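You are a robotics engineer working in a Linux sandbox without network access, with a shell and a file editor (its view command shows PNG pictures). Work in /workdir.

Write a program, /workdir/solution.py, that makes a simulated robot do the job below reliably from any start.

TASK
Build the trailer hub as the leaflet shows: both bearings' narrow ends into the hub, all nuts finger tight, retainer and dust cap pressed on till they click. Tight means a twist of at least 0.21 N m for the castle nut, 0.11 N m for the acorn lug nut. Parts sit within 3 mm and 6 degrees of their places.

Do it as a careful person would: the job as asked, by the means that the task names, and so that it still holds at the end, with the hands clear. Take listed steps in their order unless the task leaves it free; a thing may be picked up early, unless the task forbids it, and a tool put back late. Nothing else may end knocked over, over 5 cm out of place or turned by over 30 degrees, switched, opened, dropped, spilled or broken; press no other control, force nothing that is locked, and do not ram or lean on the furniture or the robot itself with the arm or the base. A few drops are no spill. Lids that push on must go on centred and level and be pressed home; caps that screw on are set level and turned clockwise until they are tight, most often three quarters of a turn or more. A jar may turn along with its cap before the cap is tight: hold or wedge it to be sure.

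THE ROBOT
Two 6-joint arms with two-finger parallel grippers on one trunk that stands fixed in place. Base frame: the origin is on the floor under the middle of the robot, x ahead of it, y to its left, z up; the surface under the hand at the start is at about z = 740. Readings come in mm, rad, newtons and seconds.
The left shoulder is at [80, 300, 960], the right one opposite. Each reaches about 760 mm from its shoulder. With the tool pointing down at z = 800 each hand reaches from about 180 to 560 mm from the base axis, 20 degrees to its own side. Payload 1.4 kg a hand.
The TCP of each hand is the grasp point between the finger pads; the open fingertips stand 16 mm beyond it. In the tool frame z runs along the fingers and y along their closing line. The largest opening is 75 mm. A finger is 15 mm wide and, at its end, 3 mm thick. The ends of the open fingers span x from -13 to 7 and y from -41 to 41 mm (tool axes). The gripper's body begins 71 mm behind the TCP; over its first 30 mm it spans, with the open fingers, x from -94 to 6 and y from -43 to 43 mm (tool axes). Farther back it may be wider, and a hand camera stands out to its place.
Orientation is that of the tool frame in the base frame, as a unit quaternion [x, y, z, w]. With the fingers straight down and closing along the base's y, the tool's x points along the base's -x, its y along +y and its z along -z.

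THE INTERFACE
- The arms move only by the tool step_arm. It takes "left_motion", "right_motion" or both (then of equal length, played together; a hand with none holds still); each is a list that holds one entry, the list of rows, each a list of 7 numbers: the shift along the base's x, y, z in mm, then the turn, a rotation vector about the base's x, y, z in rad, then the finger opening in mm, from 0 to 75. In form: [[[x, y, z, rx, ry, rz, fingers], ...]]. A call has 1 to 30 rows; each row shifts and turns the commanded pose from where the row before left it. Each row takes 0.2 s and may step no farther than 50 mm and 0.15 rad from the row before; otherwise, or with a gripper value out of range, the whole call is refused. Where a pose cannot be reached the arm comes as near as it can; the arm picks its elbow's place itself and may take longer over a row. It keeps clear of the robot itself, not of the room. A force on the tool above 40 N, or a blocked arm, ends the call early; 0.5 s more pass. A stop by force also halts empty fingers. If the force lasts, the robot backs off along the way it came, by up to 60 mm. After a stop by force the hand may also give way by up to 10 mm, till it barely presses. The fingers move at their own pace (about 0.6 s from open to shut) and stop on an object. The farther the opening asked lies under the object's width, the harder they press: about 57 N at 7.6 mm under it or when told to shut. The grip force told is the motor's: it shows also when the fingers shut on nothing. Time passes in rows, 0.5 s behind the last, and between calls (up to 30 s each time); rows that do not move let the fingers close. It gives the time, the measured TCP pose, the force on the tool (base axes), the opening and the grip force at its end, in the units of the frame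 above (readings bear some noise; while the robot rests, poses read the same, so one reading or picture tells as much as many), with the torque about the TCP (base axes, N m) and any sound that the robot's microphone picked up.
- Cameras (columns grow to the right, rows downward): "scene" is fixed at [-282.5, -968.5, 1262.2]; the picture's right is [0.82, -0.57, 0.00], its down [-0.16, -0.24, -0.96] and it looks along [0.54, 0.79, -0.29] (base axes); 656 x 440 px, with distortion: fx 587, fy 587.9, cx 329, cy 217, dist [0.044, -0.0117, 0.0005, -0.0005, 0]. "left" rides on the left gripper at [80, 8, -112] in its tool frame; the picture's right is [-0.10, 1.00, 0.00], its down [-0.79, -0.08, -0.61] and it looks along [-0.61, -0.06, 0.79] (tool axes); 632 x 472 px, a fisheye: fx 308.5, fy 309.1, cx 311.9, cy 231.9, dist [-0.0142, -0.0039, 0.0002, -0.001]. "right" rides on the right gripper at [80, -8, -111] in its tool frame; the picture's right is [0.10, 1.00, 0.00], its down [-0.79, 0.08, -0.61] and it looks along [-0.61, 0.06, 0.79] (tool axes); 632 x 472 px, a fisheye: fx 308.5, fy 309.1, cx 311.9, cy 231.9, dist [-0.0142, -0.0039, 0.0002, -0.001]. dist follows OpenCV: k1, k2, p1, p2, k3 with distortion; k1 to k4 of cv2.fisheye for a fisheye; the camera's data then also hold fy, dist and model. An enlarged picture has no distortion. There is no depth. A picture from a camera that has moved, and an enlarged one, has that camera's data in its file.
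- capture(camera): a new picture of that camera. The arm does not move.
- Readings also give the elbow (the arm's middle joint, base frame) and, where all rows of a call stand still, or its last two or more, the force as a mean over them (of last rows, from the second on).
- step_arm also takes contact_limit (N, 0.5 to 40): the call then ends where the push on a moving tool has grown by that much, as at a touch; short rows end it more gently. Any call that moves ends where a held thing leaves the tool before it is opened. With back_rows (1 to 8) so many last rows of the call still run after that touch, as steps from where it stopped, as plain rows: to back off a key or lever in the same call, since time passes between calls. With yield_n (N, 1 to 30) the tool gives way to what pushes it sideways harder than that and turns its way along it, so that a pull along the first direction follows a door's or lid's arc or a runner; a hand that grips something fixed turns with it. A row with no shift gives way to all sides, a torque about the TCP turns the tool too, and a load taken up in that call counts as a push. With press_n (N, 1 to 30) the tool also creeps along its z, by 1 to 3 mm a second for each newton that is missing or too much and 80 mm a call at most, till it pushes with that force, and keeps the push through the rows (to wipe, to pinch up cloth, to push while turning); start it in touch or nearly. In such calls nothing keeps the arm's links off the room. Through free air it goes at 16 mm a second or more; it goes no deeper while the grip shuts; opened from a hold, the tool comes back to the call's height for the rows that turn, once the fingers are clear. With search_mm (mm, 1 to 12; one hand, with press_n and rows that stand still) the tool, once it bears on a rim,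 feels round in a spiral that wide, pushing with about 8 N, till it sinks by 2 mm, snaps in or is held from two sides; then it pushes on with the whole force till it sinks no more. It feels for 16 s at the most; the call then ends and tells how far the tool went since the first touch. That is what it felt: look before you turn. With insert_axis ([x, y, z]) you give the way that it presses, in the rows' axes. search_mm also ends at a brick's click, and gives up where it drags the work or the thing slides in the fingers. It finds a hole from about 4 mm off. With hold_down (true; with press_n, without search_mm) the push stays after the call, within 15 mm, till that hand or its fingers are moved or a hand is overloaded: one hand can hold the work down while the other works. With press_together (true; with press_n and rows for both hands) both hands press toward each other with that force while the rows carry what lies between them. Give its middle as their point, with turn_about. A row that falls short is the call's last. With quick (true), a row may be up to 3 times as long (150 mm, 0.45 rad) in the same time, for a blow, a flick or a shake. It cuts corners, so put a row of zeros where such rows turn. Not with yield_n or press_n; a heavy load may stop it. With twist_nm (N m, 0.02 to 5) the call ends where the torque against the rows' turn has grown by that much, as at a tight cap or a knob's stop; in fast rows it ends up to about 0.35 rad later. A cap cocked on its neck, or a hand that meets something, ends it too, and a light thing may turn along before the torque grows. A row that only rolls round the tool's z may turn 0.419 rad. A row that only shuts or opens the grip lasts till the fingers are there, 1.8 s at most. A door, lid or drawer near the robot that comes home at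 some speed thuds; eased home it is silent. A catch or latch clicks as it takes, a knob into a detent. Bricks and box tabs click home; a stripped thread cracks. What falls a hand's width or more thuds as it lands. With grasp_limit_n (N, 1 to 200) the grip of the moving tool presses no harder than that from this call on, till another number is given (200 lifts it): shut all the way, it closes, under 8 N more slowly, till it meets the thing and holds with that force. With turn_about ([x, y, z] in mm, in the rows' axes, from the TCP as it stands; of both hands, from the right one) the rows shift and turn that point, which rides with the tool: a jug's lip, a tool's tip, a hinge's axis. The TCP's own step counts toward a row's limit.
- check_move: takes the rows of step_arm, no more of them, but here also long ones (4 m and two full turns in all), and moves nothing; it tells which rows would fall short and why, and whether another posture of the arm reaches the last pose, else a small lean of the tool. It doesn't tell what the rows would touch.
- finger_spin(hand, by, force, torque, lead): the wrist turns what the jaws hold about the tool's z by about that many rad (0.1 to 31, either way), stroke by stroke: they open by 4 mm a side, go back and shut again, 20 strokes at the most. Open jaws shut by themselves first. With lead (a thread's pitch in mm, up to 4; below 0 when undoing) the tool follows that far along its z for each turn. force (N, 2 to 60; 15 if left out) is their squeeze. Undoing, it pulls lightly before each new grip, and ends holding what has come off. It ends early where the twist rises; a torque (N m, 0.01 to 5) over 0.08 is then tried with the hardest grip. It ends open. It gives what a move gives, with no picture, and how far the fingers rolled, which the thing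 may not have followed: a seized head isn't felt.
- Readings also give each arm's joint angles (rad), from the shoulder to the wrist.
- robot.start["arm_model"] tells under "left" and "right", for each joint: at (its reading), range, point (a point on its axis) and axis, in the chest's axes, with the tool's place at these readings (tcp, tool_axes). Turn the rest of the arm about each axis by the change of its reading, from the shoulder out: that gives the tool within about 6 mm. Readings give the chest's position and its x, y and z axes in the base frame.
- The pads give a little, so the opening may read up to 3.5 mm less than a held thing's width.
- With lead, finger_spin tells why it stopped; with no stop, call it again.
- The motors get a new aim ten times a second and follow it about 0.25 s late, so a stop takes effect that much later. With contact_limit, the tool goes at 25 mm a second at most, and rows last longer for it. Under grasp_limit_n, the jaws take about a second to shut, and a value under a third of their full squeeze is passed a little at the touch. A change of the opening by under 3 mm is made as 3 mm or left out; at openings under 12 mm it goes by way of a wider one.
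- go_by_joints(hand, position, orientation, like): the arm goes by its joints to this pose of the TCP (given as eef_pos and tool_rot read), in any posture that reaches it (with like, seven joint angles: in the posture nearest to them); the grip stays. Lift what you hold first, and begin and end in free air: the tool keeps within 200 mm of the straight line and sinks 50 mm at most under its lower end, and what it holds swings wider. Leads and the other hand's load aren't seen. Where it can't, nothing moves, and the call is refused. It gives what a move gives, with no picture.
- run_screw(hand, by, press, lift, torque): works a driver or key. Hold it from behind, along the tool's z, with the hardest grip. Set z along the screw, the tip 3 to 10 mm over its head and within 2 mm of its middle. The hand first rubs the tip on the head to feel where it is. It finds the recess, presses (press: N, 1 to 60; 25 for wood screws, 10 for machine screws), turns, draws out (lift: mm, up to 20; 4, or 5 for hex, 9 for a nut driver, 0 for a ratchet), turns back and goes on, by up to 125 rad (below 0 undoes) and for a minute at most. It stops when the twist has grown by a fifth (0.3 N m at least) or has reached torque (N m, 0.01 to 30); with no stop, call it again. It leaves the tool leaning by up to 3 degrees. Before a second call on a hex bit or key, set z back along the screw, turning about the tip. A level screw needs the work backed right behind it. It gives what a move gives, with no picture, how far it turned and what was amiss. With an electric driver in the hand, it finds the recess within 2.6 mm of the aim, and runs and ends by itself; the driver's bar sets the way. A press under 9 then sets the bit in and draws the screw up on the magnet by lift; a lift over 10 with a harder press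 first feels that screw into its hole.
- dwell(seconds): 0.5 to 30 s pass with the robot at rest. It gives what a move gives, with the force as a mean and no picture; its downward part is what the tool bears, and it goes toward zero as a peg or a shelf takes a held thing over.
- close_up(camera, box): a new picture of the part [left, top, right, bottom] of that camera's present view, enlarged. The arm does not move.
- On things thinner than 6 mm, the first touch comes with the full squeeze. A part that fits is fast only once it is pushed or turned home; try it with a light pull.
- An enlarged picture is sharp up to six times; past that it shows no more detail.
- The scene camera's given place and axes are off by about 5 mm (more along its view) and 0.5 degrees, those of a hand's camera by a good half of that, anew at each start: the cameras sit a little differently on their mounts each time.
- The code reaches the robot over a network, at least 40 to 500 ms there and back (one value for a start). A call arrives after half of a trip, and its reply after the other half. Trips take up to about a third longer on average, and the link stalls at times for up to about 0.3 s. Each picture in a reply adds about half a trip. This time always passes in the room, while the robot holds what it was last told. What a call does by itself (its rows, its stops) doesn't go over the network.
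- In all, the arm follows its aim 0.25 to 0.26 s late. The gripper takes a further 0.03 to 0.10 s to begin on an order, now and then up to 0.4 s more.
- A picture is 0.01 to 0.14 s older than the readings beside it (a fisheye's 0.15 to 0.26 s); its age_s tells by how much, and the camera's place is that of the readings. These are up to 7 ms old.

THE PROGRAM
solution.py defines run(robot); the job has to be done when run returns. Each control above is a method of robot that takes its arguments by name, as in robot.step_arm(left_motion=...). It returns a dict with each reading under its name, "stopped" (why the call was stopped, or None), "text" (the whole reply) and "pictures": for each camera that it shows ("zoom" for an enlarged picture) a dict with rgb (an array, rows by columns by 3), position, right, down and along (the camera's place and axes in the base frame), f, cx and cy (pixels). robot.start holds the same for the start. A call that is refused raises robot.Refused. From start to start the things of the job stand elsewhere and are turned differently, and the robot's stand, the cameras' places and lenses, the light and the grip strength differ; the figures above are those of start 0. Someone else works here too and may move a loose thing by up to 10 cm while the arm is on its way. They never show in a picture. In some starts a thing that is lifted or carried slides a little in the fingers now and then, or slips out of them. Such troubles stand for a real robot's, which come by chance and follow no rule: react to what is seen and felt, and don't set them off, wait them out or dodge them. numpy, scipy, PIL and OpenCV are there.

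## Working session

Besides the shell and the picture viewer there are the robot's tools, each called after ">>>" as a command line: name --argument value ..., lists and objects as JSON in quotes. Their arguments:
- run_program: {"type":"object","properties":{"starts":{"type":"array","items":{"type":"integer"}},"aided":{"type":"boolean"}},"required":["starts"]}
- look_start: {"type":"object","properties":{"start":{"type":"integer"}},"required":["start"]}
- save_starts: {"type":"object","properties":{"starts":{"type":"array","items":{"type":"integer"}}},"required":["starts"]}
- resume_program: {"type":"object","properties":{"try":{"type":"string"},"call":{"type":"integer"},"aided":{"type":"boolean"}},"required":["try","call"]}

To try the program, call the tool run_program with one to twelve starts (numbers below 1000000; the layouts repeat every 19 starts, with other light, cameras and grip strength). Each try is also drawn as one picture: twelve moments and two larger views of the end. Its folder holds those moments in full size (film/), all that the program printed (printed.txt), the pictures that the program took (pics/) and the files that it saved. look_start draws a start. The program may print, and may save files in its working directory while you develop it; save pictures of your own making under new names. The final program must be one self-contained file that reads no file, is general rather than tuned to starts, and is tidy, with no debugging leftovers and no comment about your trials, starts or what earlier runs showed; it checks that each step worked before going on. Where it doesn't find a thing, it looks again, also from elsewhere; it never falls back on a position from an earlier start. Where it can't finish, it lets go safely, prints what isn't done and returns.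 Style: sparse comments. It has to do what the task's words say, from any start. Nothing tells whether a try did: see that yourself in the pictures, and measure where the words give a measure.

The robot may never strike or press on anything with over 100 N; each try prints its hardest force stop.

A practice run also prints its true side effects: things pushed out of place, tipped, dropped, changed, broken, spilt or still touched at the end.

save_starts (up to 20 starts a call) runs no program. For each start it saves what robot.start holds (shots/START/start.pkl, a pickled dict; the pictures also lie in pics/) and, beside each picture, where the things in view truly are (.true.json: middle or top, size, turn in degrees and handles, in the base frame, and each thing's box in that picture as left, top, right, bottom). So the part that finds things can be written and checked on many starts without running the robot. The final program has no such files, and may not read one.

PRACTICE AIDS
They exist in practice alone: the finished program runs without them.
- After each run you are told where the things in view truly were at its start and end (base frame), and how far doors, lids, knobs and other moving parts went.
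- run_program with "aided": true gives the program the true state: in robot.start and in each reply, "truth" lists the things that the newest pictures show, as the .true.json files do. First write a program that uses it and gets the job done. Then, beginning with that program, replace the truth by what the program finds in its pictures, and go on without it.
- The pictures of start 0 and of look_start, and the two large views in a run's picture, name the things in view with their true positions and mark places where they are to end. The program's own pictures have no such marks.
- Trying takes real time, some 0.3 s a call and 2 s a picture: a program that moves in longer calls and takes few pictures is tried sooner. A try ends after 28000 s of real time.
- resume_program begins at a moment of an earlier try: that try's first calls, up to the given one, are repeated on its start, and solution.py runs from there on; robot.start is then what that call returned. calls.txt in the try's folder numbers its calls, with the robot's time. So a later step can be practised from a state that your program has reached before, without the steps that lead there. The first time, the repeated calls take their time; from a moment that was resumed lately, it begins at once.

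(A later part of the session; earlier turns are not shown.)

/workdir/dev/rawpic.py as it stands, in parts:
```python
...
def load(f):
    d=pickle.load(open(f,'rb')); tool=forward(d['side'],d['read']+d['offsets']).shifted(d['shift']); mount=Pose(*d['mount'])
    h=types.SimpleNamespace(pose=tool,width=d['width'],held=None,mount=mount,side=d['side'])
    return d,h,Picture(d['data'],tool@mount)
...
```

```bash
cd /workdir; cat src/7_skills.py
```

```text
# ---------------------------------------------------------------- taking and setting down

LEANS = np.r_[-175:180:10, -90, 0, 90, 180] * DEGREE
Grasp = collections.namedtuple("Grasp", "cost tool gape")


class Missing(Trouble):
    """A thing is not where it was believed to be."""
    words = "cannot find the "

    def __init__(self, thing):
        super().__init__(self.words + thing.kind.name)
        self.thing = thing


class Blocked(Missing):
    """No hand can get at a thing as it is believed to lie."""
    words = "cannot get at the "


class Fast(Missing):
    """A nut that was taken for loose is on its thread."""
    words = "cannot lift the "


def endwise(hold):
    return abs(hold.axis[1]) > 0.7


def lean_of(hold):
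    """How far the tool leans from the axis of what it holds, in whole steps of five degrees."""
    return 180 if endwise(hold) else 5 * round(math.atan2(-hold.axis[0], -hold.axis[2]) / DEGREE / 5)


def from_above(lean):
    return abs(lean) < 140


def cheapest(grasps):
    best = min(grasps, key=lambda grasp: grasp.cost, default=None)
    if best is None:
        raise Trouble("no free grasp")
    return best


def obscured(point, eyes, solids, margin=5):
    rays = np.linspace(point, eyes, 16)[2:].reshape(-1, 3)
    return bool(solids) and gaps(np.c_[rays, np.zeros(len(rays))], solids) < margin


def raised(tool, height):
    """The tool drawn up by a height, square to its closing line."""
    y = tool.R[:, 1]
    return tool.shifted(height * (Z - y * y[2]) / (1 - y[2] ** 2))


def lowest_tip(hand, tool):
    return (tool @ gripper_balls(hand.side, hand.opening)[:6, :3])[:, 2].min()


def comfort(postures):
    return 0.4 * abs(postures[0][5]) + 4 * max(0, 0.35 - ease(postures).min()) + 2 * (postures[:, 2].min() < STEADY_ELBOW)


class Handling(Survey):
    @staticmethod
    def pinches(thing, suits, bold):
        """The ways to pinch a thing, as (cost, tool axes, point, width); boldly, the jaws may have to turn it square."""
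        kind, axis = thing.kind, thing.pose.axis
        lying, level = abs(axis[2]) < 0.6, kind.posed(thing.centre, axis).R
        frame, step = (thing.pose.R, 60) if kind.sides == 6 and not lying else (level, 20)
        width = 2 * kind.radius if lying and kind.sides == 6 else kind.width
        places = (20, 14, 25) if kind is lug and lying else (kind.pinch,)
        for lean, spin, skew in itertools.product(LEANS, range(0, 360, step), (0, -0.3, 0.3) if bold and lying else (0,)):
            if suits(round(lean / DEGREE)):
                R = about(2, skew) @ frame @ tool_axes(spin * DEGREE, lean)
                if R[2, 2] < -0.55 and abs(R[2, 1]) < (0.4 if lying else 0.65):
                    for place in places:
                        yield 2 * abs(R[2, 1]) * (1 + 2 * lying) + 0.6 * (place != places[0]), R, thing.pose @ (place * Z), width
        if kind is lug and lying and suits(180):
            for lean, spin in itertools.product(np.arange(-50, 51, 10) * DEGREE, (-np.pi / 2, np.pi / 2)):
                yield 3, level @ about(1, -np.pi / 2) @ tool_axes(spin, lean), thing.centre, kind.height

    def flat(self, thing):
        """Whether a thing is so thin and low that the fingertips have to touch down beside it."""
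        return thing.kind is washer and thing.pose.axis[2] > 0.6 and thing.pose.p[2] < self.ground(thing.centre, False) + 4

    def towering(self, thing):
        return [s for t in self.tall(thing.centre, thing) for s in t.solids() if s[8] > thing.centre[2] + 12]

    def flops_at(self, thing):
        """The tool poses with which a thing could not be taken from where it lies."""
        return [tool for tool in self.flops if np.linalg.norm((tool @ PINCH - thing.centre)[:2]) < 20]

    def grasps(self, hand, thing, suits=lambda lean: True, bold=False):
        """The free grasps of a thing; the fingers open less wide and go less deep where there is little room."""
        flat = self.flat(thing)
        floor, found = self.ground(thing.centre, False) + (0.3 if flat else 1.8), []
        ways = [(cost, Pose(point - R @ PINCH, R), width) for cost, R, point, width in self.pinches(thing, suits, bold)]
        ways = [way for way in ways for q in [np.array([hand.inverse(raised(way[1], h)) for h in (0, 45)])]
                if hand.ease(q).min() > 0.04 and (bold or q[:, 2].min() > STEADY_ELBOW - 0.03 * self.setbacks)]
        screens, flops = self.towering(thing), self.flops_at(thing)
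        for extra, play, back in ((0, 14, 0), (1, 8, 0), (2.5, 6, 0.1 if flat else 2.5)):
            left = []
            for width in {way[2] for way in ways}:
                gape, group = min(75.0, width + play), [way for way in ways if way[2] == width]
                tips = gripper_balls(hand.side, gape)[:12]
                tools = [tool.shifted(-back * tool.axis) for _, tool, _ in group]
                tools = [tool.shifted(-np.clip((floor - ((tool @ tips[:, :3])[:, 2] - tips[:, 3]).min()) / -tool.axis[2], 0, 8 - back)
                                      * (tool.axis if abs(tool.R[2, 1]) > 0.2 else Z * tool.axis[2])) for tool in tools]
                postures = np.array([[hand.inverse(raised(tool, h)) for h in (0, 10, 25, 45)] for tool in tools])
                rooms = self.room(hand, postures.reshape(-1, 6), gape, [thing], laden=False).reshape(-1, 4)
                for way, tool, q, room in zip(group, tools, postures, rooms):
                    if room[0] > 0.2 - bold * (back > 0) and room[1:].min() > 1.2 - 2 * bold * (back > 0):
                        cost = way[0] + extra + comfort(q) + 0.25 * max(0, 9 - room[1:].min())
                        cost += 5 * obscured(thing.centre, tool @ hand.mount.p + np.outer([18, 45], Z), screens)
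                        cost += 4 * sum(np.linalg.norm(rotvec(tool.R @ flop.R.T)) < 0.45 for flop in flops)
                        found.append(Grasp(cost + self.random.uniform(0, self.setbacks), tool, gape))
                    elif room.min() > -8:
                        left.append(way)
            ways = left
        return found

    def see(self, hand, thing, reach):
        """The pose of a thing that lies within reach mm of its believed place."""
        kind = thing.kind
        picture = hand.look((thing.centre, kind.span + reach + 10))
        ray = unit(thing.centre - picture.pose.p)
        lying, flip = abs(thing.pose.axis[2]) < 0.6, Pose(12.4 * Z, about(0, np.pi))
        crowned = kind is castle and reach > 8 and not lying  # Upside down it looks the same but for its crown.
        guess = thing.pose @ flip if crowned and thing.pose.axis[2] < 0 else thing.pose
        poses = kind.spins(guess)
        if lying:
            poses += [guess.turned(about(2, a), thing.centre) for a in (-0.2, 0.2, *(np.pi,) * (reach > 8))]
        elif 0.07 < angle(guess.axis, Z) < 1:
            poses += kind.spins(guess.turned(swing(guess.axis, Z), thing.centre))
        guesses = [pose.shifted(ray * depth) for pose in poses for depth in ((0, -8, 8) if reach > 8 else (0,))]
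        near = [t for t in self.tall(thing.centre, thing) if thing.pose.p[2] < TABLE + 50 or t.kind is cap]
        others = self.screens(hand) + self.spindle(thing.centre) + [(t.kind.shape, t.pose) for t in near]
        if self.board and thing.centre[2] < TABLE + 30:
            others.append((BOARD[1 if self.ground(thing.centre) == TABLE else 2:], self.board.pose))
        pose, score = locate(picture, kind, guesses, reach, (4, 0.06), others, tries=5 if reach > 8 else 3)
        log('  see', kind.name, pose and (pose.p - thing.pose.p, round(angle(pose.axis, Z) / DEGREE, 1)), score)  #dev
        if score < 0.4:
            raise Missing(thing)
        if crowned and evidence(Patch(picture, pose @ (8 * Z), 30, 0.2), CASTLE[3:], pose, others + [(CASTLE[:1], pose)]) < -4:
            pose = pose @ flip
            log('  castle upside down')  #dev
        return kind.nearest(pose, thing.pose)

    def glimpse(self, hand, thing, reach):
        """As see, but gives None for a thing that is hidden from here."""
        try:
            return self.see(hand, thing, reach)
        except Missing:
            if not obscured(thing.centre, [hand.eye.p], self.towering(thing), 8):
                raise

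    def on_spindle(self, point):
        return np.linalg.norm((point - self.stand.pose.p)[:2]) < 22

    def spindle(self, point):
        return [(STAND[4:5], self.stand.pose)] if self.on_spindle(point) else []

    def feel(self, hand, picture):
        """Measure anew how the held thing sits in the fingers."""
        kind = hand.held.kind
        if kind is seal and hand.width < 45:
            kind = Kind(kind.name, [Squashed(SEAL[0], (0.99, hand.width / 50, 1))], 25, kind.height)
            hand.hold = self.squared(hand.hold)
        others, guess, pinch = self.screens(hand)[:1] + self.spindle(hand.part.p), hand.part, hand.pose @ PINCH
        slack = 3, 0.012 if kind is seal else 0.08  # Round the spindle, too little of the seal shows to tell its tilt.

        def fit(guesses, reach):
            pose, score = locate(picture, kind, guesses, reach, slack, others)
            centred = pose and abs((hand.pose.R[:, 1] @ pose.R)[:2] @ (pose.inv @ pinch)[:2]) < 3.5
            return pose, score if centred else 0.0

        pose, score = fit(kind.spins(guess) if kind is hub else [guess], 5)
        if score < (0.4 if kind is seal else 0.5):
            tipped = fit([guess.turned(turn(hand.pose.R[:, 1] * a), pinch) for a in np.arange(-0.6, 0.7, 0.15)], 12)
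            pose, score = tipped if tipped[1] > max(score + 0.06, 0.38) else (pose, score)
        if score < 0.3:
            raise Trouble("cannot make out the " + kind.name)
        hold = hand.pose.inv @ kind.nearest(pose, guess)
        log('  feel', kind.name, hold.p - hand.hold.p, rotvec(swing(hand.hold.axis, hold.axis)) / DEGREE, score, 'w', hand.width)  #dev
        hand.hold = hold

    @staticmethod
    def grasped(hand, kind):
        """Whether the fingers' opening fits a thing; it tells nothing of the soft seal."""
        return kind is seal or 0.8 * kind.width - 2 < hand.width < 2 * max(kind.radius, kind.middle) + 2

    def take(self, hand, thing, choices):
        """Pick a thing up by the best of the grasps that choices(thing) offers."""
        self.make_way(hand)
        grasp = cheapest(choices(thing))
        try:
            for _ in range(3):
                hand.opening = grasp.gape
                self.travel(hand, raised(grasp.tool, 45))
                self.take_bearings(hand, thing)
                before = grasp.tool
                grasp = cheapest(g._replace(cost=g.cost + 3 * angle(g.tool.R[:, 0], before.R[:, 0])) for g in choices(thing))
                if np.linalg.norm(rotvec(grasp.tool.R @ before.R.T)) < 0.4:
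                    return self.pick_up(hand, thing, grasp)
            raise Trouble("no steady grasp")
        except Trouble:
            self.flops.append(grasp.tool)
            raise

    def pick_up(self, hand, thing, grasp):
        kind, tool, hand.opening = thing.kind, grasp.tool, grasp.gape
        hold = tool.inv @ thing.pose
        hand.line(raised(tool, np.clip(thing.centre[2] + kind.rise(thing.pose.axis) + 5 - lowest_tip(hand, tool), 14, 25)))
        seen = self.glimpse(hand, thing, 7) or thing.pose
        lying, centre = abs(seen.axis[2]) < 0.6, seen @ (kind.middle * Z)
        if angle(seen.axis, thing.pose.axis) < 4 * DEGREE and not lying:
            seen = seen.turned(swing(seen.axis, thing.pose.axis), centre)
        if lying:
            tool = tool.turned(about(2, bearing_of(seen.axis) - bearing_of(thing.pose.axis)), thing.centre).shifted(centre - thing.centre)
        else:
            tool = seen @ hold.inv
        self.close_in(hand, tool, self.ground(thing.centre, False))
        if self.flat(thing):
            self.touch_down(hand, PINCH, 4)
        log('  gripping, miss', hand.pose.inv @ tool.p)  #dev
        hand.grip(34 if kind is seal else 0, 30 if kind is cap else 200)
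        hold = hand.pose.inv @ seen
        hand.held, hand.hold = thing, hold if endwise(hold) else hold.turned(swing(hold.axis, hold.axis * [1, 0, 1]), PINCH)
        self.withdraw(hand)
        log('  lifted', kind.name, 'w', hand.width, hand.reply[hand.name + '_gripper_force'])  #dev
        if not self.grasped(hand, kind):
            raise Trouble("missed the " + kind.name)
        self.feel(hand, hand.look((hand.part @ (kind.middle * Z), kind.span + 18)))

    @staticmethod
    def close_in(hand, tool, floor):
        """Bring the open fingers to a pose, trimming it while their tips are still clear of the floor."""
        hover = tool.shifted(-np.clip(floor + 5.5 - lowest_tip(hand, tool), 0, 4) * hand.drift(PINCH)[:3])
        for attempt in range(3):
            hand.line(raised(hover, 1 + attempt), step=6)
            hand.settle(hover, weights=(0.7, 0.7, 0.55), rounds=3)
            depth = (hand.pose @ PINCH - tool @ PINCH)[2] - 0.6
            if depth > 0.9:
                hand.dip(depth, PINCH, 0.5)
            miss = tool.inv @ (hand.pose @ PINCH) - PINCH
            log('  close in', depth, miss)  #dev
            if (abs(miss) < np.array([2.4, 2.6, 1.9]) + attempt / 2).all():
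                break
        hand.relax()
        if (abs(tool.inv @ (hand.pose @ PINCH) - PINCH) > (5, 5, 4)).any():
            raise Trouble("something is in the fingers' way")

    def withdraw(self, hand, rise=40):
        """Go straight up, and on till the fingers and what they hold are clear of the spindle."""
        low = hand.part.p if hand.held else hand.pose @ (16 * Z)
        if self.on_spindle(low):
            rise = max(rise, TABLE + 164 - low[2])
        rise = max(np.arange(rise, 0, -5), key=lambda h: hand.ease(hand.inverse(hand.pose.shifted(h * Z))) > -0.08)
        goal, thing = hand.pose.shifted(rise * Z), hand.held
        hand.line(goal, step=12)
        if thing and thing.kind in (castle, lug) and hand.pose.p[2] < goal.p[2] - 14:
            hand.relax()
            self.let_go(hand)
            raise Fast(thing)

    def take_bearings(self, hand, thing):
        """Make the hand's reckoning agree with the known place of a thing that it sees from near by."""
        seen = self.glimpse(hand, thing, 24)
        if seen is None:
            return self.take_fix(hand, hand.look())
        centre, known = seen @ (thing.kind.middle * Z), thing.centre
        if np.linalg.norm(centre[:2] - known[:2]) > 16:
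            known[:2] = centre[:2]
        hand.register(centre, known)
        for level in (Z, -Z):
            if angle(seen.axis, level) < 4 * DEGREE:
                seen = seen.turned(swing(seen.axis, level), centre)
        thing.pose = seen.shifted(known - centre)

    @staticmethod
    def touch_down(hand, point, most, step=4.0):
        """Go down gently till something bears."""
        for _ in range(int(most / step) + 1):
            height = (hand.pose @ point)[2]
            hand.dip(step, point, 1.0)
            if height - (hand.pose @ point)[2] < 0.4 * step:
                break
        hand.relax()

    def let_go(self, hand, rise=45, play=9):
        thing, hand.held = hand.held, None
        thing.pose = hand.pose @ hand.hold
        hand.grip(max(hand.width, thing.kind.width) + play)
        self.withdraw(hand, rise)

    def on_mat(self, points):
        cells = cell_of(np.array(points)).round().astype(int)
        return self.mat[tuple(np.clip(cells, 0, np.array(self.mat.shape) - 1).T)].all()

    def free_spots(self, thing):
        """Places with nothing near, on the bare table or the bare board."""
        spots = np.array([(x, y, self.ground(np.array([x, y, 0]))) for x in range(270, 560, 22) for y in range(-160, 520, 22)])
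        solids = [s for s in self.solids(self.left, [thing]) if s[7] < TABLE + 130]
        reach, free = thing.kind.span + 20, []
        for spot in spots[np.linalg.norm(spots[:, :2] - self.stand.pose.p[:2], axis=1) > 125 + thing.kind.span]:
            ring = [(x, y, 0) for x, y in polygon(reach - 8, 8)] + spot
            higher = [s for s in solids if s[8] > spot[2] + 1]
            clear = min(gaps(np.array([[[*spot[:2], min(s[8], spot[2] + 60), 0]]]), [s])[0] for s in higher)
            if clear > reach and self.on_mat(ring) and all(self.ground(p) == spot[2] for p in ring):
                free.append((spot, clear))
        return free

    def setting(self, hand, hold, rest, tilt):
        """The best (cost, tool pose) to set a held thing down as rest lies, turned at will and tilted by some angle."""
        kind, best = rest.kind, None
        lying, hold = abs(rest.pose.axis[2]) < 0.6, self.squared(hold)
        for spin in range(0, 360, 180 if lying and not endwise(hold) else 30):
            tool = kind.posed(rest.centre, rest.pose.axis, spin * DEGREE) @ hold.inv
            tool = tool.turned(turn(unit(np.cross(tool.axis, -Z)) * min(tilt, angle(tool.axis, -Z))), rest.centre)
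            tool = tool.shifted((kind.rise((tool @ hold).axis) - kind.rise(rest.pose.axis)) * Z)
            postures = np.array([hand.inverse(tool.shifted(h * Z)) for h in (2, 40)])
            cost = comfort(postures) + endwise(hold) * 2 * angle(tool.axis, -Z)
            if tool.R[2, 2] < -0.55 and hand.ease(postures).min() > 0.05 and (not best or cost < best[0]):
                gape = 10 + (kind.height if endwise(hold) else kind.width)
                low, high = self.room(hand, postures, gape, [rest], laden=False)
                cost += max(0, -1 - low)
                if low > -8 and high > 10 and (not best or cost < best[0]):
                    best = cost, tool
        return best

    @staticmethod
    def squared(hold):
        """The same hold with the thing's y as near as can be to the closing line."""
        line = X if endwise(hold) else Y
        across = unit(line - hold.axis * (hold.axis @ line))
        return Pose(hold.p, np.c_[np.cross(across, hold.axis), across, hold.axis])

    def handiness(self, thing):
        """How ill a thing lies for the left hand to take it from above; naught is best."""
        leans = [abs(lean_of(grasp.tool.inv @ thing.pose)) for grasp in self.grasps(self.left, thing, from_above)]
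        return min(leans) / 20 if leans else 9 + np.linalg.norm(thing.centre - self.stand.centre) / 100

    @contextlib.contextmanager
    def supposing(self, thing, instead):
        things, self.things = self.things, [instead if t is thing else t for t in self.things]
        try:
            yield
        finally:
            self.things = things

    def rests(self, thing, worth):
        """Free places for a thing, with ways for it to lie there, in the order of their worth."""
        kind, up, rests = thing.kind, thing.pose.axis[2], []
        spots = sorted(self.free_spots(thing), key=lambda free: self.random.uniform(0, 60) - min(free[1], 70)
                       + 0.4 * abs(np.linalg.norm(free[0][:2] - shoulder(1)[:2]) - 390)
                       + 0.25 * np.linalg.norm(free[0] - thing.centre))
        for k, (spot, _) in enumerate(spots[:24]):
            toward = bearing_of(shoulder(1) - spot) + (0, 1.3, 0, -1.3, 0, np.pi)[k % 6] + self.random.uniform(-0.6, 0.6)
            level = np.array([math.cos(toward), math.sin(toward), 0])
            for axis in [Z] if up > 0.6 and kind is not lug else [Z, level] if up > -0.6 or kind is lug else [level, -Z]:
                rest = Thing(kind, kind.posed(spot + kind.rise(axis) * Z, axis, np.pi / 6))
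                with self.supposing(thing, rest):
                    rests.append((worth(rest) + len(rests) / 30, rest))
        return sorted(rests, key=lambda rest: rest[0])

    def best_setting(self, hand, hold, rests, tilt=0.0):
        fits = ((value, self.setting(hand, hold, rest, tilt)) for value, rest in rests)
        found = list(itertools.islice(((value + fit[0], fit[1]) for value, fit in fits if fit), 3))
        return min(found, key=lambda fit: fit[0]) if found else None

    def restage(self, thing, worth, bold):
        """Move a thing, with either hand, to a free place and a way of lying that worth(thing) rates best."""
        rests = self.rests(thing, worth)

        def choices(hand):
            settings, options = {}, []
            for grasp in self.grasps(hand, thing, bold=bold):
                hold = grasp.tool.inv @ thing.pose
                way = lean_of(hold), round(hold.axis[1])
                if way not in settings:
                    settings[way] = self.best_setting(hand, hold, rests)
                if settings[way]:
                    options.append(grasp._replace(cost=grasp.cost + settings[way][0] + angle(grasp.tool.axis, -Z)))
            return options

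        plans = [(cheapest(options).cost, hand) for hand in self.hands for options in [choices(hand)] if options]
        if not plans:
            raise Blocked(thing)
        hand = min(plans, key=lambda plan: plan[0])[1]
        log('restage', thing.kind.name, thing.centre, [(round(float(c), 1), h.name) for c, h in plans], 'rests', np.array([r[0] for r in rests[:6]]))  #dev
        self.take(hand, thing, lambda _: choices(hand))
        self.put(hand, rests)

    def shoves(self, thing, way):
        """The (cost, hand, tool poses) with which the shut fingertips can push a thing some way."""
        floor, back = self.ground(thing.centre), -(thing.kind.span + 18) * unit(way)
        for hand, lean, aside, roll in itertools.product(self.hands, (0, 25, 40, 48, 53), (0, -0.3, 0.3), np.arange(-4, 5) * 0.45):
            R = tool_axes(bearing_of(thing.centre - shoulder(hand.side)) + aside, lean * DEGREE) @ about(2, roll)
            tool = Pose(thing.centre - R @ PINCH, R)
            tool = tool.shifted(tool.axis * (floor + 4.5 - (tool @ gripper_balls(hand.side, 0)[:6, :3])[:, 2].min()) / tool.axis[2])
            poses = [tool.shifted(d) for d in (back + 35 * Z, back, 0 * way, 0.8 * way, 0.7 * way + 35 * Z)]
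            postures = np.array([hand.inverse(pose) for pose in poses])
            if tool.axis @ unit(way) > -0.3 and hand.ease(postures).min() > 0.04:
                if min(*self.room(hand, postures[:2], 0), *self.room(hand, postures[2:], 0, [thing])) > 1.5:
                    yield comfort(postures) + max(0, np.linalg.norm(thing.centre + way - shoulder(hand.side)) - 630) / 10, hand, poses

    def nudge(self, thing):
        """Push a thing that cannot be gripped to where it can, and look for it anew."""
        floor, plans = self.ground(thing.centre), []
        walls = [s for s in self.solids(self.left, [thing]) if s[7] < floor + 60 and s[8] > floor + 1]
        for way in np.c_[polygon(60, 24), np.zeros(24)]:
            path = np.linspace(thing.centre, thing.centre + way, 5)[1:]
            if gaps(np.c_[path, np.zeros(4)], walls) > 0.9 * thing.kind.radius and self.on_mat(path):
                grasps = 0
                for spin in range(3):
                    moved = Thing(thing.kind, thing.pose.turned(about(2, spin), thing.centre).shifted(way))
                    with self.supposing(thing, moved):
                        grasps += sum(min(len(self.grasps(hand, moved)), 10) for hand in self.hands)
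                plans += [(cost - grasps / 4 + self.random.uniform(0, 1 + self.setbacks), hand, poses, path[-1])
                          for cost, hand, poses in self.shoves(thing, way) if grasps]
        if not plans:
            raise Blocked(thing)
        _, hand, poses, end = min(plans, key=lambda plan: plan[0])
        log('nudge', thing.kind.name, thing.centre, end, hand.name, poses[0].R[2], len(plans))  #dev
        self.flops.append(poses[2])
        self.make_way(hand)
        hand.opening = 0.0
        self.travel(hand, poses[0])
        self.take_bearings(hand, thing)
        self.things.remove(thing)
        for pose in poses[1:]:
            hand.line(pose, step=8)
        self.survey(first=[end])

    def put(self, hand, rests):
        thing = hand.held
        plan = next(filter(None, (self.best_setting(hand, hand.hold, rests, tilt) for tilt in (0, 0.2, 0.5, 1, 2))), None)
        if not plan:
            raise Trouble("nowhere to put the " + thing.kind.name)
        tool = plan[1]
        self.travel(hand, tool.shifted(35 * Z))
        hand.line(tool.shifted(8 * Z), step=10)
        self.touch_down(hand, hand.hold.p, 24)
        self.let_go(hand)
        seen = self.see(hand, thing, 12)
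        centre = seen @ (thing.kind.middle * Z)
        thing.pose = seen.shifted((self.ground(centre) + thing.kind.rise(seen.axis) - centre[2]) * Z)
        log('  put', thing.kind.name, thing.centre, thing.pose.axis)  #dev
```

```bash
cd /workdir; ls runs | tail -20; ls runs/058_start133 | head -30; cat dev/rawpic.py; cat dev/devtools.py | head -120; cat dev/x18.py
```

```text
046_start10
046_start11
046_start12
046_start15
046_start3
046_start5
046_start6
046_start7
058_start133
058_start135
058_start136
058_start137
058_start138
058_start141
058_start142
058_start143
058_start144
058_start148
058_start150
058_start151
calls.txt
film
film.png
log.txt
moves.pkl
pics
printed.txt
raw
solution.py
step0.state
step1.state
step10.state
step11.state
step12.state
step2.state
step3.state
step4.state
step5.state
step6.state
step7.state
step8.state
step9.state
surveyed.state
tick
tr
trouble1.state
import sys,glob,pickle,types; sys.path.insert(0,'/workdir/dev')
import lib,devtools
from lib import *
devtools.D.on=False
def load(f):
    d=pickle.load(open(f,'rb')); tool=forward(d['side'],d['read']+d['offsets']).shifted(d['shift']); mount=Pose(*d['mount'])
    h=types.SimpleNamespace(pose=tool,width=d['width'],held=None,mount=mount,side=d['side'])
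    return d,h,Picture(d['data'],tool@mount)
def files(run): return sorted(glob.glob('/workdir/runs/%s/raw/*.pkl'%run))
import numpy as np, cv2, os, pickle, time
np.set_printoptions(precision=2, suppress=True, linewidth=220)
class D: n=0; on=True; clock=lambda: 0; sink=None; raw=0; keep=True
def fmt(a): return '%.2f'%a if isinstance(a,(float,np.floating)) else a
def log(*a):
    if D.on:
        with open('log.txt','a') as f: print('%6.1f'%D.clock(),*map(fmt,a),file=f)
def overlay(patch,items,label='',size=340):
    import lib
    scale=size/patch.rgb.shape[0]
    im=cv2.resize(patch.rgb[:,:,::-1].copy(),(size,size),interpolation=cv2.INTER_CUBIC if scale>1 else cv2.INTER_AREA)
    im=(255*(im/255.)**0.75).astype(np.uint8)
    for it in items:
        shape,pose=it[:2]; others=it[2] if len(it)>2 else ()
        P,T=lib.outline_of(shape,pose,patch.pose.p,others)
        if not len(P): continue
        uv,n,_=patch.project(pose@P,T@pose.R.T)
        for (u,v),(a,b) in zip((uv+.5)*scale-.5,n):
            cv2.line(im,(int((u-b)*16),int((v+a)*16)),(int((u+b)*16),int((v-a)*16)),(0,0,255),1,cv2.LINE_AA,4)
    cv2.putText(im,label,(3,14),0,0.45,(0,255,255),1)
    return im
def trace(name,patch,items,score=0):
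    if not D.on and D.sink is None: return
    D.n+=1
    im=overlay(patch,items,'%d %s %.2f t%.0f'%(D.n,name,score,D.clock()))
    if D.sink is not None: D.sink.append(im)
    else:
        os.makedirs('tr',exist_ok=True); cv2.imwrite('tr/%03d_%s.jpg'%(D.n,name.replace(' ','')),im)
def keep(obj):
    if D.on and D.keep:
        os.makedirs('raw',exist_ok=True); D.raw+=1; pickle.dump(obj,open('raw/%03d.pkl'%D.raw,'wb'))
def sheet(ims,cols,f='/tmp/m.png',size=None):
    if size: ims=[cv2.resize(i,(size,int(size*i.shape[0]/i.shape[1])),interpolation=cv2.INTER_AREA) for i in ims]
    h=max(i.shape[0] for i in ims); w=max(i.shape[1] for i in ims)
    M=np.zeros(((len(ims)+cols-1)//cols*h,cols*w,3),np.uint8)
    for k,i in enumerate(ims): M[k//cols*h:k//cols*h+i.shape[0],k%cols*w:k%cols*w+i.shape[1]]=i
    cv2.imwrite(f,M)
def moved(h,before,aims):
    if D.on:
        with open('moves.pkl','ab') as f: pickle.dump(dict(side=h.side,t=h.reply['time_s'],before=before,aim0=h.aim,aims=np.array(aims),read=h.read,held=h.held and h.held.kind.name,adrift=h.adrift,force=h.force,torque=np.array(h.reply[h.name+'_ft_torque']),text=h.reply['text']),f)
def truth_of(hand):
    return getattr(hand,'truth',None) or []
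def tell(hand,*names,above=0):
    T=[t for t in hand.reply.get('truth') or [] if any(n in t['name'] for n in names) and t['centre'][2]>above]
    if T: log('     truth',*['%s %s y%d t%d;'%(t['name'][-8:],t['centre'],t['yaw'],t['tilt']) for t in T])
def compare(hand,step,target):
    key={'inner bearing':'bearing','outer bearing':'bearing','hub':'wheel hub'}.get(step.kind.name,step.kind.name)
    c=hand.part@np.array([0,0,step.kind.middle]); T=[t for t in truth_of(hand) if key in t['name']]
    if not T: return
    t=min(T,key=lambda t:np.linalg.norm(np.array(t['centre'])-c)); H=[(t['centre'],t['yaw']) for t in truth_of(hand) if 'wheel hub' in t['name']]
    log('     cmp',step.kind.name,'rel',c-target.p,'true',t['centre'],'tilt',t['tilt'],'hub',H,'toolx',hand.pose.R[:,0])
from aid import *
import devtools, traceback, time, os
class Abort(Exception): pass
def wall():
    open('tick','w').close(); return os.stat('tick').st_mtime
SPENT=collections.defaultdict(lambda:[0,0.0])
class Timed(Counter):
    def __getattr__(s,k):
        f=Counter.__getattr__(s,k)
        def g(**kw):
            t=wall()
            if t-T0[0]>WALL*60: raise Abort('wall')
            try: return f(**kw)
            finally: SPENT[k][0]+=1; SPENT[k][1]+=wall()-t
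        return g
class Dev(Job):
    troubles=0
    def checkpoint(self,name):
        if name=='trouble':
            self.troubles+=1; name='trouble%d'%self.troubles
        try: save(self,name)
        except Exception as e: log('nosave',repr(e))
        log('WALL',int(wall()-T0[0]),'cpu',int(time.process_time()),{k:(n,int(t)) for k,(n,t) in SPENT.items()})
        if self.troubles>=LIMIT or len(self.mounted)>=UPTO: raise Abort(name)
LIMIT,UPTO,WALL,T0=12,99,200,[0]
def run(robot):
    T0[0]=wall(); job=Dev(Timed(robot))
    try:
        try: job.build(); print('DONE troubles',job.troubles,'cpu',int(time.process_time()),'min',int((wall()-T0[0])/60))
        except MISHAPS as t: print('Stopped',t,len(job.mounted)); log(traceback.format_exc())
        job.leave()
    except Exception as e:
        log(traceback.format_exc()); print('END',repr(e),len(job.mounted),'troubles',job.troubles,'min',int((wall()-T0[0])/60))
```

```bash
cd /workdir; cat > dev/t_cy.py <<'E'
import sys,glob,pickle
for run in sorted(glob.glob('/workdir/runs/058_*')):
    fs=sorted(glob.glob(run+'/raw/*.pkl')); last=None; out=[]
    for f in fs[len(fs)//3::3]:
        d=pickle.load(open(f,'rb')); T=d.get('truth') or []
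        H=[t for t in T if 'wheel hub' in t['name'] and t['centre'][2]>820]; C=[t for t in T if 'castle' in t['name'] and t['centre'][2]>870]
        if H:
            cur=(round(H[0]['yaw']), (round(C[0]['yaw']),round(C[0]['centre'][2],1)) if C else None)
            if last is None or abs(cur[0]-last[0])>1 or (cur[1] and (not last[1] or abs(cur[1][0]-last[1][0])>1)): out.append('%s:%s'%(f[-7:-4],cur)); last=cur if cur[1] or not last else (cur[0],last[1])
    print(run[-3:],' '.join(out[-12:]).replace(', ',','))
E
python3 - <<'E'
import pickle,glob
d=pickle.load(open(sorted(glob.glob('/workdir/runs/058_start133/raw/*.pkl'))[-1],'rb')); print(d.keys()); print(d['truth'][:3])
E
python3 dev/t_cy.py
```

```text
dict_keys(['data', 'side', 'read', 'offsets', 'shift', 'hold', 'mount', 'width', 'truth', 't'])
[{'name': 'hub grease seal', 'centre': [450.0, 100.0, 801.0], 'size': [50.0, 50.0, 10.0], 'yaw': 107.0, 'tilt': 0, 'foot_top_z': [796.0, 806.0]}, {'name': 'tapered hub bearing', 'centre': [450.0, 100.0, 814.0], 'size': [43.0, 43.0, 14.0], 'yaw': -13.0, 'tilt': 0, 'foot_top_z': [807.0, 821.0]}, {'name': 'alloy wheel hub', 'centre': [450.0, 99.0, 834.0], 'size': [142.0, 143.0, 75.0], 'yaw': -17.0, 'tilt': 0, 'foot_top_z': [797.0, 872.0]}]
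133 123:(-16,(-6,882.0)) 126:(-16,(-18,882.0)) 171:(-19,(-20,882.0)) 186:(-9,(-11,882.0)) 198:(-11,(-13,882.0)) 201:(-13,(-14,882.0)) 204:(-8,(-11,882.0)) 207:(-6,(-9,882.0)) 261:(-15,(-15,882.0)) 264:(-19,(-18,882.0)) 276:(-14,(-14,882.0)) 285:(-17,(-16,882.0))
135 093:(156,None) 114:(156,(-10,901.0)) 117:(156,(-84,888.0)) 120:(156,(15,883.0)) 123:(156,(-10,882.0)) 204:(154,(-11,882.0))
136 089:(-148,None) 098:(-148,(160,898.0)) 101:(-148,(88,888.0)) 104:(-148,(-71,885.0)) 107:(-148,(-133,882.0)) 110:(-148,(178,882.0)) 257:(-142,(-176,882.0))
137 095:(158,None) 122:(158,(-59,899.0)) 125:(158,(-138,888.0)) 128:(158,(130,886.0)) 131:(157,(-64,882.0))
138 091:(-53,None) 103:(-53,(119,908.0)) 109:(-53,(49,888.0)) 112:(-54,(142,882.0)) 115:(-54,(125,882.0)) 262:(-56,(125,882.0))
141 086:(14,None) 098:(14,(180,910.0)) 101:(14,(106,888.0)) 104:(14,(10,886.0)) 107:(14,(-179,882.0)) 155:(10,(178,882.0))
142 148:(-147,(23,882.0)) 193:(-149,(23,882.0)) 208:(-151,(21,882.0)) 211:(-148,(24,882.0)) 214:(-146,(26,882.0)) 346:(-144,(27,882.0)) 349:(-140,(31,882.0))
143 082:(-55,None) 097:(-55,(50,900.0)) 100:(-55,(-29,888.0)) 103:(-55,(76,883.0)) 106:(-55,(39,882.0))
144 093:(-10,None) 114:(-10,(-140,900.0)) 123:(-10,(6,884.0)) 126:(-10,(-135,882.0)) 129:(-10,(-153,882.0))
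148 094:(60,None) 106:(60,(31,909.0)) 112:(60,(-33,888.0)) 115:(60,(36,882.0)) 118:(59,(32,882.0)) 253:(57,(31,882.0)) 277:(55,(30,882.0))
150 214:(81,None) 238:(81,(-130,908.0)) 241:(81,(-147,888.0)) 247:(81,(-93,882.0)) 253:(81,(-142,882.0)) 325:(78,None) 388:(75,None)
151 088:(5,None) 106:(5,(-10,899.0)) 109:(5,(-89,888.0)) 112:(5,(17,883.0)) 115:(5,(-17,882.0)) 229:(1,(-20,882.0))
```

```bash
cd /workdir; for r in 133 135 136 137 138 141 143 144 148 151; do echo == $r; awk '/STEP 5/{p=1} /STEP 6/{p=0} p' runs/058_start$r/log.txt | grep -A1 -E "tighten|stroke" | tail -14 | grep -v '^--' | awk '/truth/{match($0,/ y-?[0-9]+/); printf "%s | ", substr($0,RSTART,RLENGTH); next} /tighten/{printf "T%s w%s tq%s", $3,$6,$8; next} /stroke/{printf "S%s tq%s", $3,$(NF-2)}'; echo; done
```

```text
== 133
S24.06 tq0.09 y64 | S24.06 tq0.05 y41 | S24.06 tq0.09 y17 | S24.06 tq0.18 y-5 | T0.12 w27.70 tq0.23 y-12 | T0.24 w27.70 tq0.38 y-18 | 
== 135
 y60 | S24.06 tq0.03 y37 | S24.06 tq0.18 y14 | T0.12 w27.80 tq0.28 y9 | T0.24 w27.80 tq0.32 y2 | T0.36 w27.80 tq0.35 y-4 | T0.48 w27.80 tq0.50 y-10 | 
== 136
S24.06 tq0.08 y-126 | Scastle tq'twist',S24.06 tq0.06 y-155 | S24.06 tq0.29 y-176 | T0.12 w27.80 tq0.39 y178 | 
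== 137
S24.06 tq0.08 y31 | S24.06 tq0.07 y7 | S24.06 tq0.07 y-16 | S24.06 tq0.13 y-38 | S24.06 tq0.38 y-60 | T0.12 w27.70 tq0.45 y-64 | 
== 138
 y-153 | S24.06 tq0.12 y-175 | S24.06 tq0.10 y162 | S24.06 tq0.64 y143 | T0.12 w27.90 tq0.30 y138 | T0.24 w27.90 tq0.35 y132 | T0.36 w27.90 tq0.44 y126 | 
== 141
S24.06 tq0.04 y-84 | S24.06 tq0.06 y-108 | S24.06 tq0.04 y-131 | S24.06 tq0.11 y-154 | S24.06 tq0.39 y-175 | T0.12 w27.90 tq0.44 y-179 | 
== 143
S24.06 tq0.02 y117 | S24.06 tq0.05 y94 | S24.06 tq0.07 y71 | S24.06 tq0.37 y49 | T0.12 w27.70 tq0.38 y45 | T0.24 w27.70 tq0.43 y39 | 
== 144
S24.06 tq0.33 y-124 | T0.12 w27.90 tq0.36 y-129 | T0.24 w27.80 tq0.40 y-135 | S24.06 tq0.85 y-152 | T0.12 w28.10 tq0.86 y-154 | 
== 148
S24.06 tq0.07 y128 | S24.06 tq0.06 y104 | S24.06 tq0.01 y81 | S24.06 tq0.10 y58 | S24.06 tq0.40 y37 | T0.12 w27.90 tq0.42 y32 | 
== 151
S24.06 tq0.10 y61 | S24.06 tq0.08 y38 | S24.06 tq0.06 y15 | S24.06 tq0.31 y-6 | T0.12 w27.80 tq0.36 y-10 | T0.24 w27.80 tq0.47 y-17 | 
```

```bash
cd /workdir; cat src/4_arm.py
```

```text
# ---------------------------------------------------------------- arms

DOWN = np.diag([-1.0, 1, -1])
PINCH = np.array([2.0, 0, 11])
LOWEST = np.array([-2.57, -1.52, 0.05, -1.52, 0.05, -2.04])
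HIGHEST = np.array([3.00, 2.04, 3.04, 1.52, 3.09, 2.04])
EASY = np.array([np.maximum(LOWEST, [-9, -0.65, 0.55, -1.48, 0.3, -9]), np.minimum(HIGHEST, [9, 9, 9, 1.48, 2.84, 9])])
STEADY_ELBOW = 0.74
STIFFNESS = np.array([75, 75, 75, 20, 10, 10])
SAG = np.array([0, 2, 3, 0, 0, 0]) / 1000
LINKS = np.array([[0, 0, 0], [20, 0, 0], [0, 0, 264], [245, 0, 60], [74, 0, 0], [0, 0, 0]])
AXES = (2, 1, 1, 1, 2, 0)
HOME = np.array([0, 0.46, 1.63, 1.04, 1.57, 0])
PARKED = np.array([-0.5, -0.35, 1.6, 0.9, 1.57, 0])


class Trouble(Exception):
    """A step did not go as meant and has to be taken up anew."""


def about(axis, a):
    R, i, j = np.zeros(np.shape(a) + (3, 3)), (axis + 1) % 3, (axis + 2) % 3
    R[..., axis, axis], R[..., j, i], R[..., i, j] = 1, np.sin(a), -np.sin(a)
    R[..., i, i] = R[..., j, j] = np.cos(a)
    return R


def shoulder(side):
    return np.array([60, 300 * side, 960.0])


def senses(side):
    return np.array([-side, 1, 1, 1, side, -side])


def frames(side, q):
    """The place and axes of each joint and, last, of the tool; q may hold many postures."""
    turns = (q - np.array([0, 0, 1, 0, 1, 0]) * np.pi / 2) * senses(side)
    chain = [(shoulder(side), np.eye(3))]
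    for k, (link, axis) in enumerate(zip(LINKS, AXES)):
        p, R = chain[-1]
        chain.append((p + R @ link, R @ about(axis, turns[..., k])))
    p, R = chain[-1]
    return chain[1:] + [(p + R @ [166.3, 0, -44], R @ about(1, np.pi / 2))]


def forward(side, q):
    return Pose(*frames(side, q)[-1])


def jacobian(side, q, point):
    joints = frames(side, q)[:6]
    axes = np.array([R[:, axis] * sense for (_, R), axis, sense in zip(joints, AXES, senses(side))])
    return np.hstack([np.cross(axes, point - np.array([p for p, _ in joints])), axes]).T


def friction(side, q):
    """How far each joint lags behind its aim; the more, the more of the gripper's weight it bears."""
    lever = abs(jacobian(side, q, forward(side, q) @ [-40, 0, -100])[2])
    return ([5.3, 0, 12, 9.8, 7.3, 9.4] + lever * [0, 0.054, 0.016, 0.07, 0.3, 0]) / 1000


def inverse(side, pose):
    """The joint angles for a tool pose; out of reach, the elbow's angle falls below its range."""
    w = pose @ [-44, 0, -166.3] - shoulder(side)
    yaw = math.atan2(w[1], w[0])
    M = about(2, -yaw) @ pose.R @ about(1, -np.pi / 2)
    pitch = math.atan2(-M[2, 0], M[0, 0])
    x, z = math.hypot(w[0], w[1]) - 20 - 74 * math.cos(pitch), w[2] + 74 * math.sin(pitch)
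    forearm = math.hypot(245, 60)
    cos = (x * x + z * z - 264 ** 2 - forearm ** 2) / (2 * 264 * forearm)
    bend = math.acos(max(cos, -1)) if cos < 1 else -math.acosh(cos)
    lift = math.atan2(x, z) - math.atan2(forearm * math.sin(bend), 264 + forearm * math.cos(bend))
    elbow = bend + math.atan2(60, 245)
    return np.array([-side * yaw, lift, elbow, pitch - lift - elbow + np.pi / 2,
                     side * math.asin(np.clip(M[1, 0], -1, 1)) + np.pi / 2, -side * math.atan2(-M[1, 2], M[1, 1])])


def ease(q):
    """How far a posture is from the joints' stops, the stretched elbow and the folded wrist."""
    return np.minimum(q - EASY[0], EASY[1] - q).min(-1)


def tool_axes(heading, lean):
    """Pointing down and, by lean, out toward heading; the camera stays behind."""
    return about(2, heading) @ about(1, -lean) @ DOWN


def between(a, b, step=25.0):
    d, r = b.p - a.p, rotvec(b.R @ a.R.T)
    n = int(max(np.linalg.norm(d) / step, np.linalg.norm(r) / 0.12)) + 1
    return [Pose(a.p + t * d, turn(t * r) @ a.R) for t in np.arange(1, n + 1) / n]


def camera_of(data):
    u, _, v = np.linalg.svd(np.array([data["right"], data["down"], data["along"]]).T)
    return Pose(data["position"], u @ v)


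class Hand:
    """One arm with its gripper and camera. Its aims lead the joints by as much as friction holds them back."""

    def __init__(self, robot, name):
        self.robot, self.name, self.side = robot, name, 1 if name == "left" else -1
        self.reply, self.lens = robot.start, robot.start["pictures"][name]
        self.read = np.delete(self.reply[name + "_joint angles"], 2)
        self.offsets, self.local, self.shift = np.zeros(6), np.zeros(6), np.zeros(3)
        self.trail = {1: np.zeros(6), -1: np.zeros(6)}
        self.mount = self.given = forward(self.side, self.read).inv @ camera_of(self.lens)
        self.resume(self.read, adrift=True)
        self.opening, self.held, self.hold, self.clicks = 75.0, None, None, 0

    def forward(self, q):
        return forward(self.side, q).shifted(self.shift)

    def inverse(self, pose):
        return inverse(self.side, pose.shifted(-self.shift))

    def ease(self, q):
        return ease(q - self.offsets)

    def jacobian(self, point):
        return jacobian(self.side, self.q, self.pose @ point - self.shift)

    @property
    def q(self):
        return self.read + self.offsets + self.local

    @property
    def pose(self):
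        return self.forward(self.q)

    @property
    def width(self):
        return self.reply[self.name + "_gripper_width"]

    @property
    def force(self):
        return np.array(self.reply[self.name + "_ft_force"])

    def torque(self, point):
        return self.reply[self.name + "_ft_torque"] + np.cross(self.pose.p - point, self.force) / 1000

    @property
    def part(self):
        return self.pose @ self.hold

    def register(self, seen, known):
        """Bend the joints' offsets, for the work at this spot, so that a point is seen where it is known to be."""
        self.local = self.local + np.linalg.solve(self.jacobian(self.pose.inv @ seen), np.r_[known - seen, 0, 0, 0])

    def balanced(self, q, force=np.zeros(3), point=PINCH):
        """The aim at which the arm rests at a posture with its load, and bears on a point with a force."""
        tool = forward(self.side, q)
        torque = jacobian(self.side, q, tool @ point)[:3].T @ force
        if self.held:
            torque += jacobian(self.side, q, tool @ self.hold @ (self.held.kind.middle * Z))[2] * self.held.kind.weight
        return q - self.offsets - self.local - SAG + torque / 1000 / STIFFNESS

    def call(self, control, **arguments):
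        try:
            self.reply = getattr(self.robot, control)(**arguments)
        except self.robot.Refused as refusal:
            raise Trouble(str(refusal))
        self.read = np.delete(self.reply[self.name + "_joint angles"], 2)
        for sound in re.findall("snap|click|pop", "".join(re.findall("^heard.*", self.reply["text"], re.M))):
            self.clicks = max(0, self.clicks + (-1 if sound == "pop" else 1))
        odd = [l for l in self.reply['text'].splitlines() if not l.startswith(('time_s', 'left_', 'right_', 'chest', 'truth', 'left joints allow', 'right joints allow'))]  #dev
        if odd: log('   !', odd)  #dev

    def resume(self, aim, adrift):
        self.aim, self.command, self.adrift = aim, forward(self.side, aim), adrift

    def send(self, aims, **options):
        aims = np.clip(aims, LOWEST, HIGHEST)
        rows, commands, pace = [], [self.command], 3 if options.get("quick") else 1
        before = self.read  #dev
        for goal in (forward(self.side, aim) for aim in aims):
            size = max(np.linalg.norm(goal.p - commands[-1].p) / 49, np.linalg.norm(rotvec(goal.R @ commands[-1].R.T)) / 0.147)
            for left in range(int(size / pace) + 1, 0, -1):
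                # The robot rounds its rows; what is lost that way is made up for in the next.
                d, r = ((goal.p - commands[-1].p) / left).round(1), (rotvec(goal.R @ commands[-1].R.T) / left).round(3)
                commands.append(commands[-1].shifted(d).turned(turn(r)))
                rows.append([*d.tolist(), *r.tolist(), float(self.opening)])
        for k in range(0, len(rows), 30):
            self.call("step_arm", **{self.name + "_motion": [rows[k:k + 30]]}, **options)
            if self.reply["stopped"] or "short" in self.reply["text"]:
                self.resume(self.read, adrift=True)
                raise Trouble(self.reply["stopped"] or "the arm fell short")
            self.command = commands[:k + 31][-1]
        import devtools; devtools.moved(self, before, aims)  #dev
        self.aim = aims[-1]

    def anchor(self):
        """In free air, make the commanded pose known again."""
        if self.adrift:
            aim = self.balanced(self.q).clip(LOWEST, HIGHEST)
            pose = forward(self.side, aim)
            with contextlib.suppress(Trouble):
                self.call("go_by_joints", hand=self.name, position=pose.p.tolist(),
                          orientation=Rotation.from_matrix(pose.R).as_quat().tolist(), like=np.insert(aim, 2, 0).tolist())
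                self.resume(aim, adrift=False)

    def lead(self, q, way):
        """How far the aims have to lie beyond a posture that each joint nears in a way from -1 to 1."""
        return way * friction(self.side, q) + abs(way) * np.where(way > 0, self.trail[1], self.trail[-1])

    def learn(self, q, way):
        """Note by how much the joints have missed a posture after a move through free air."""
        for sense, trail in self.trail.items():
            trail += (way == sense) * 0.35 * np.clip(q - self.q, -0.01, 0.01) - (way == -sense) * trail / 2
            trail.clip(-0.02, 0.02, out=trail)

    def follow(self, postures, wait=0, rest=2, force=np.zeros(3), **options):
        last, way, aims = self.q, np.zeros(6), []
        for q in postures:
            moves = abs(q - last) > 0.0015
            way, last = np.where(moves, np.sign(q - last), way), np.where(moves, q, last)
            aims.append(self.balanced(q, force) + self.lead(q, way))
        self.send([self.aim, self.balanced(self.q)][:wait] + aims + aims[-1:] * rest, **options)
        if rest > 1 and not force.any():
            self.learn(postures[-1], way)

    def line(self, goal, step=25.0, **options):
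        postures = [self.inverse(pose) for pose in between(self.pose, goal, step)]
        if self.ease(np.array(postures)).min() < -0.1:
            raise Trouble("out of reach")
        self.follow(postures, **options)

    def settle(self, goal, point=PINCH, weights=(1, 1, 0.5), rounds=5):
        """Trim the pose with as few joints as will do, for each that moves stops a little astray."""
        scale, extra = np.array([*weights, 45, 45, 25]), np.zeros(6)
        for _ in range(rounds):
            pose = self.pose
            miss = scale * np.r_[goal @ point - pose @ point, rotvec(goal.R @ pose.R.T)]
            J = scale[:, None] * self.jacobian(point)
            best = (miss @ miss - 0.15, np.zeros(6))
            for used in itertools.product((0, 1), repeat=6):
                step = np.linalg.lstsq(J * used, miss, rcond=None)[0]
                scatter = (J * used * (0.0013 + 0.08 * abs(step))) ** 2
                if self.ease(self.q + step) > min(-0.08, self.ease(self.q)):
                    best = min(best, (((miss - J @ step) ** 2).sum() + scatter.sum(), step), key=lambda b: b[0])
            step = best[1]
            log('   settle', miss, step * 1e3)  #dev
            if abs(step).max() < 1e-6:
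                return
            q = self.q + step
            way = np.sign(step) * (abs(step) > 0.002)
            self.send([self.balanced(q) + extra + self.lead(q, np.tanh(step / 0.002))] * 2)
            extra = np.clip(extra + abs(way) * 0.4 * (q - self.q), -0.012, 0.012)
            self.learn(q, way)

    def push(self, force, point):
        """Bear down on something with a force."""
        give = np.linalg.solve(self.jacobian(point), np.r_[-Z, 0, 0, 0])
        start, end = self.aim, self.balanced(self.q, -force * Z, point) + friction(self.side, self.q) * np.tanh(give / 0.0007)
        self.send([(start + end) / 2, end, end, end])

    def drift(self, point):
        """How a point of the tool moves, and the tool turns, for each mm that the shoulder alone lowers it."""
        column = self.jacobian(point)[:, 1]
        return column / -column[2]

    def dip(self, depth, point, force=2.0):
        """Go down by the shoulder alone, so that no other joint strays."""
        joint = np.eye(6)[1]
        step = joint * depth / -self.jacobian(point)[2, 1]
        lead = self.lead(self.q, joint) + joint * 0.001
        self.send([self.balanced(self.q + share * step, -force * Z, point) + lead for share in (0.5, 1, 1, 1)])

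    def relax(self):
        self.send([self.balanced(self.q)])

    def grip(self, opening, squeeze=200):
        self.opening = float(np.clip(opening, 0, 75))
        self.send([self.aim] * 3, grasp_limit_n=squeeze)

    @property
    def eye(self):
        return self.pose @ self.mount

    def look(self, *spots):
        """A picture: the whole view, or enlarged to take in the spots (point, radius)."""
        if spots:
            view, corners = Picture(self.lens, self.eye), []
            for point, radius in spots:
                half = view.f[0] * radius / np.linalg.norm(point - view.pose.p)
                corners += [view.project(point) + half, view.project(point) - half]
            size = np.array(view.rgb.shape[1::-1])
            low = np.clip(np.min(corners, 0), 0, size - 60)
            box = [*low, *np.clip(np.max(corners, 0), low + 60, size)]
        if spots and max(box[2] - box[0], box[3] - box[1]) < 380:
            reply = self.robot.close_up(camera=self.name, box=[int(b) for b in box])
        else:
            reply = self.robot.capture(camera=self.name)
        data = reply["pictures"].get("zoom") or reply["pictures"][self.name]
        self.read = inverse(self.side, camera_of(data) @ self.given.inv)
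        import devtools; devtools.keep(dict(data=data, side=self.side, read=self.read, offsets=self.offsets + self.local, shift=self.shift, hold=self.held and (self.hold.p, self.hold.R), mount=(self.mount.p, self.mount.R), width=self.width, truth=reply.get('truth'), t=self.reply['time_s'])); self.truth = reply.get('truth')  #dev
        return Picture(data, self.eye)
```

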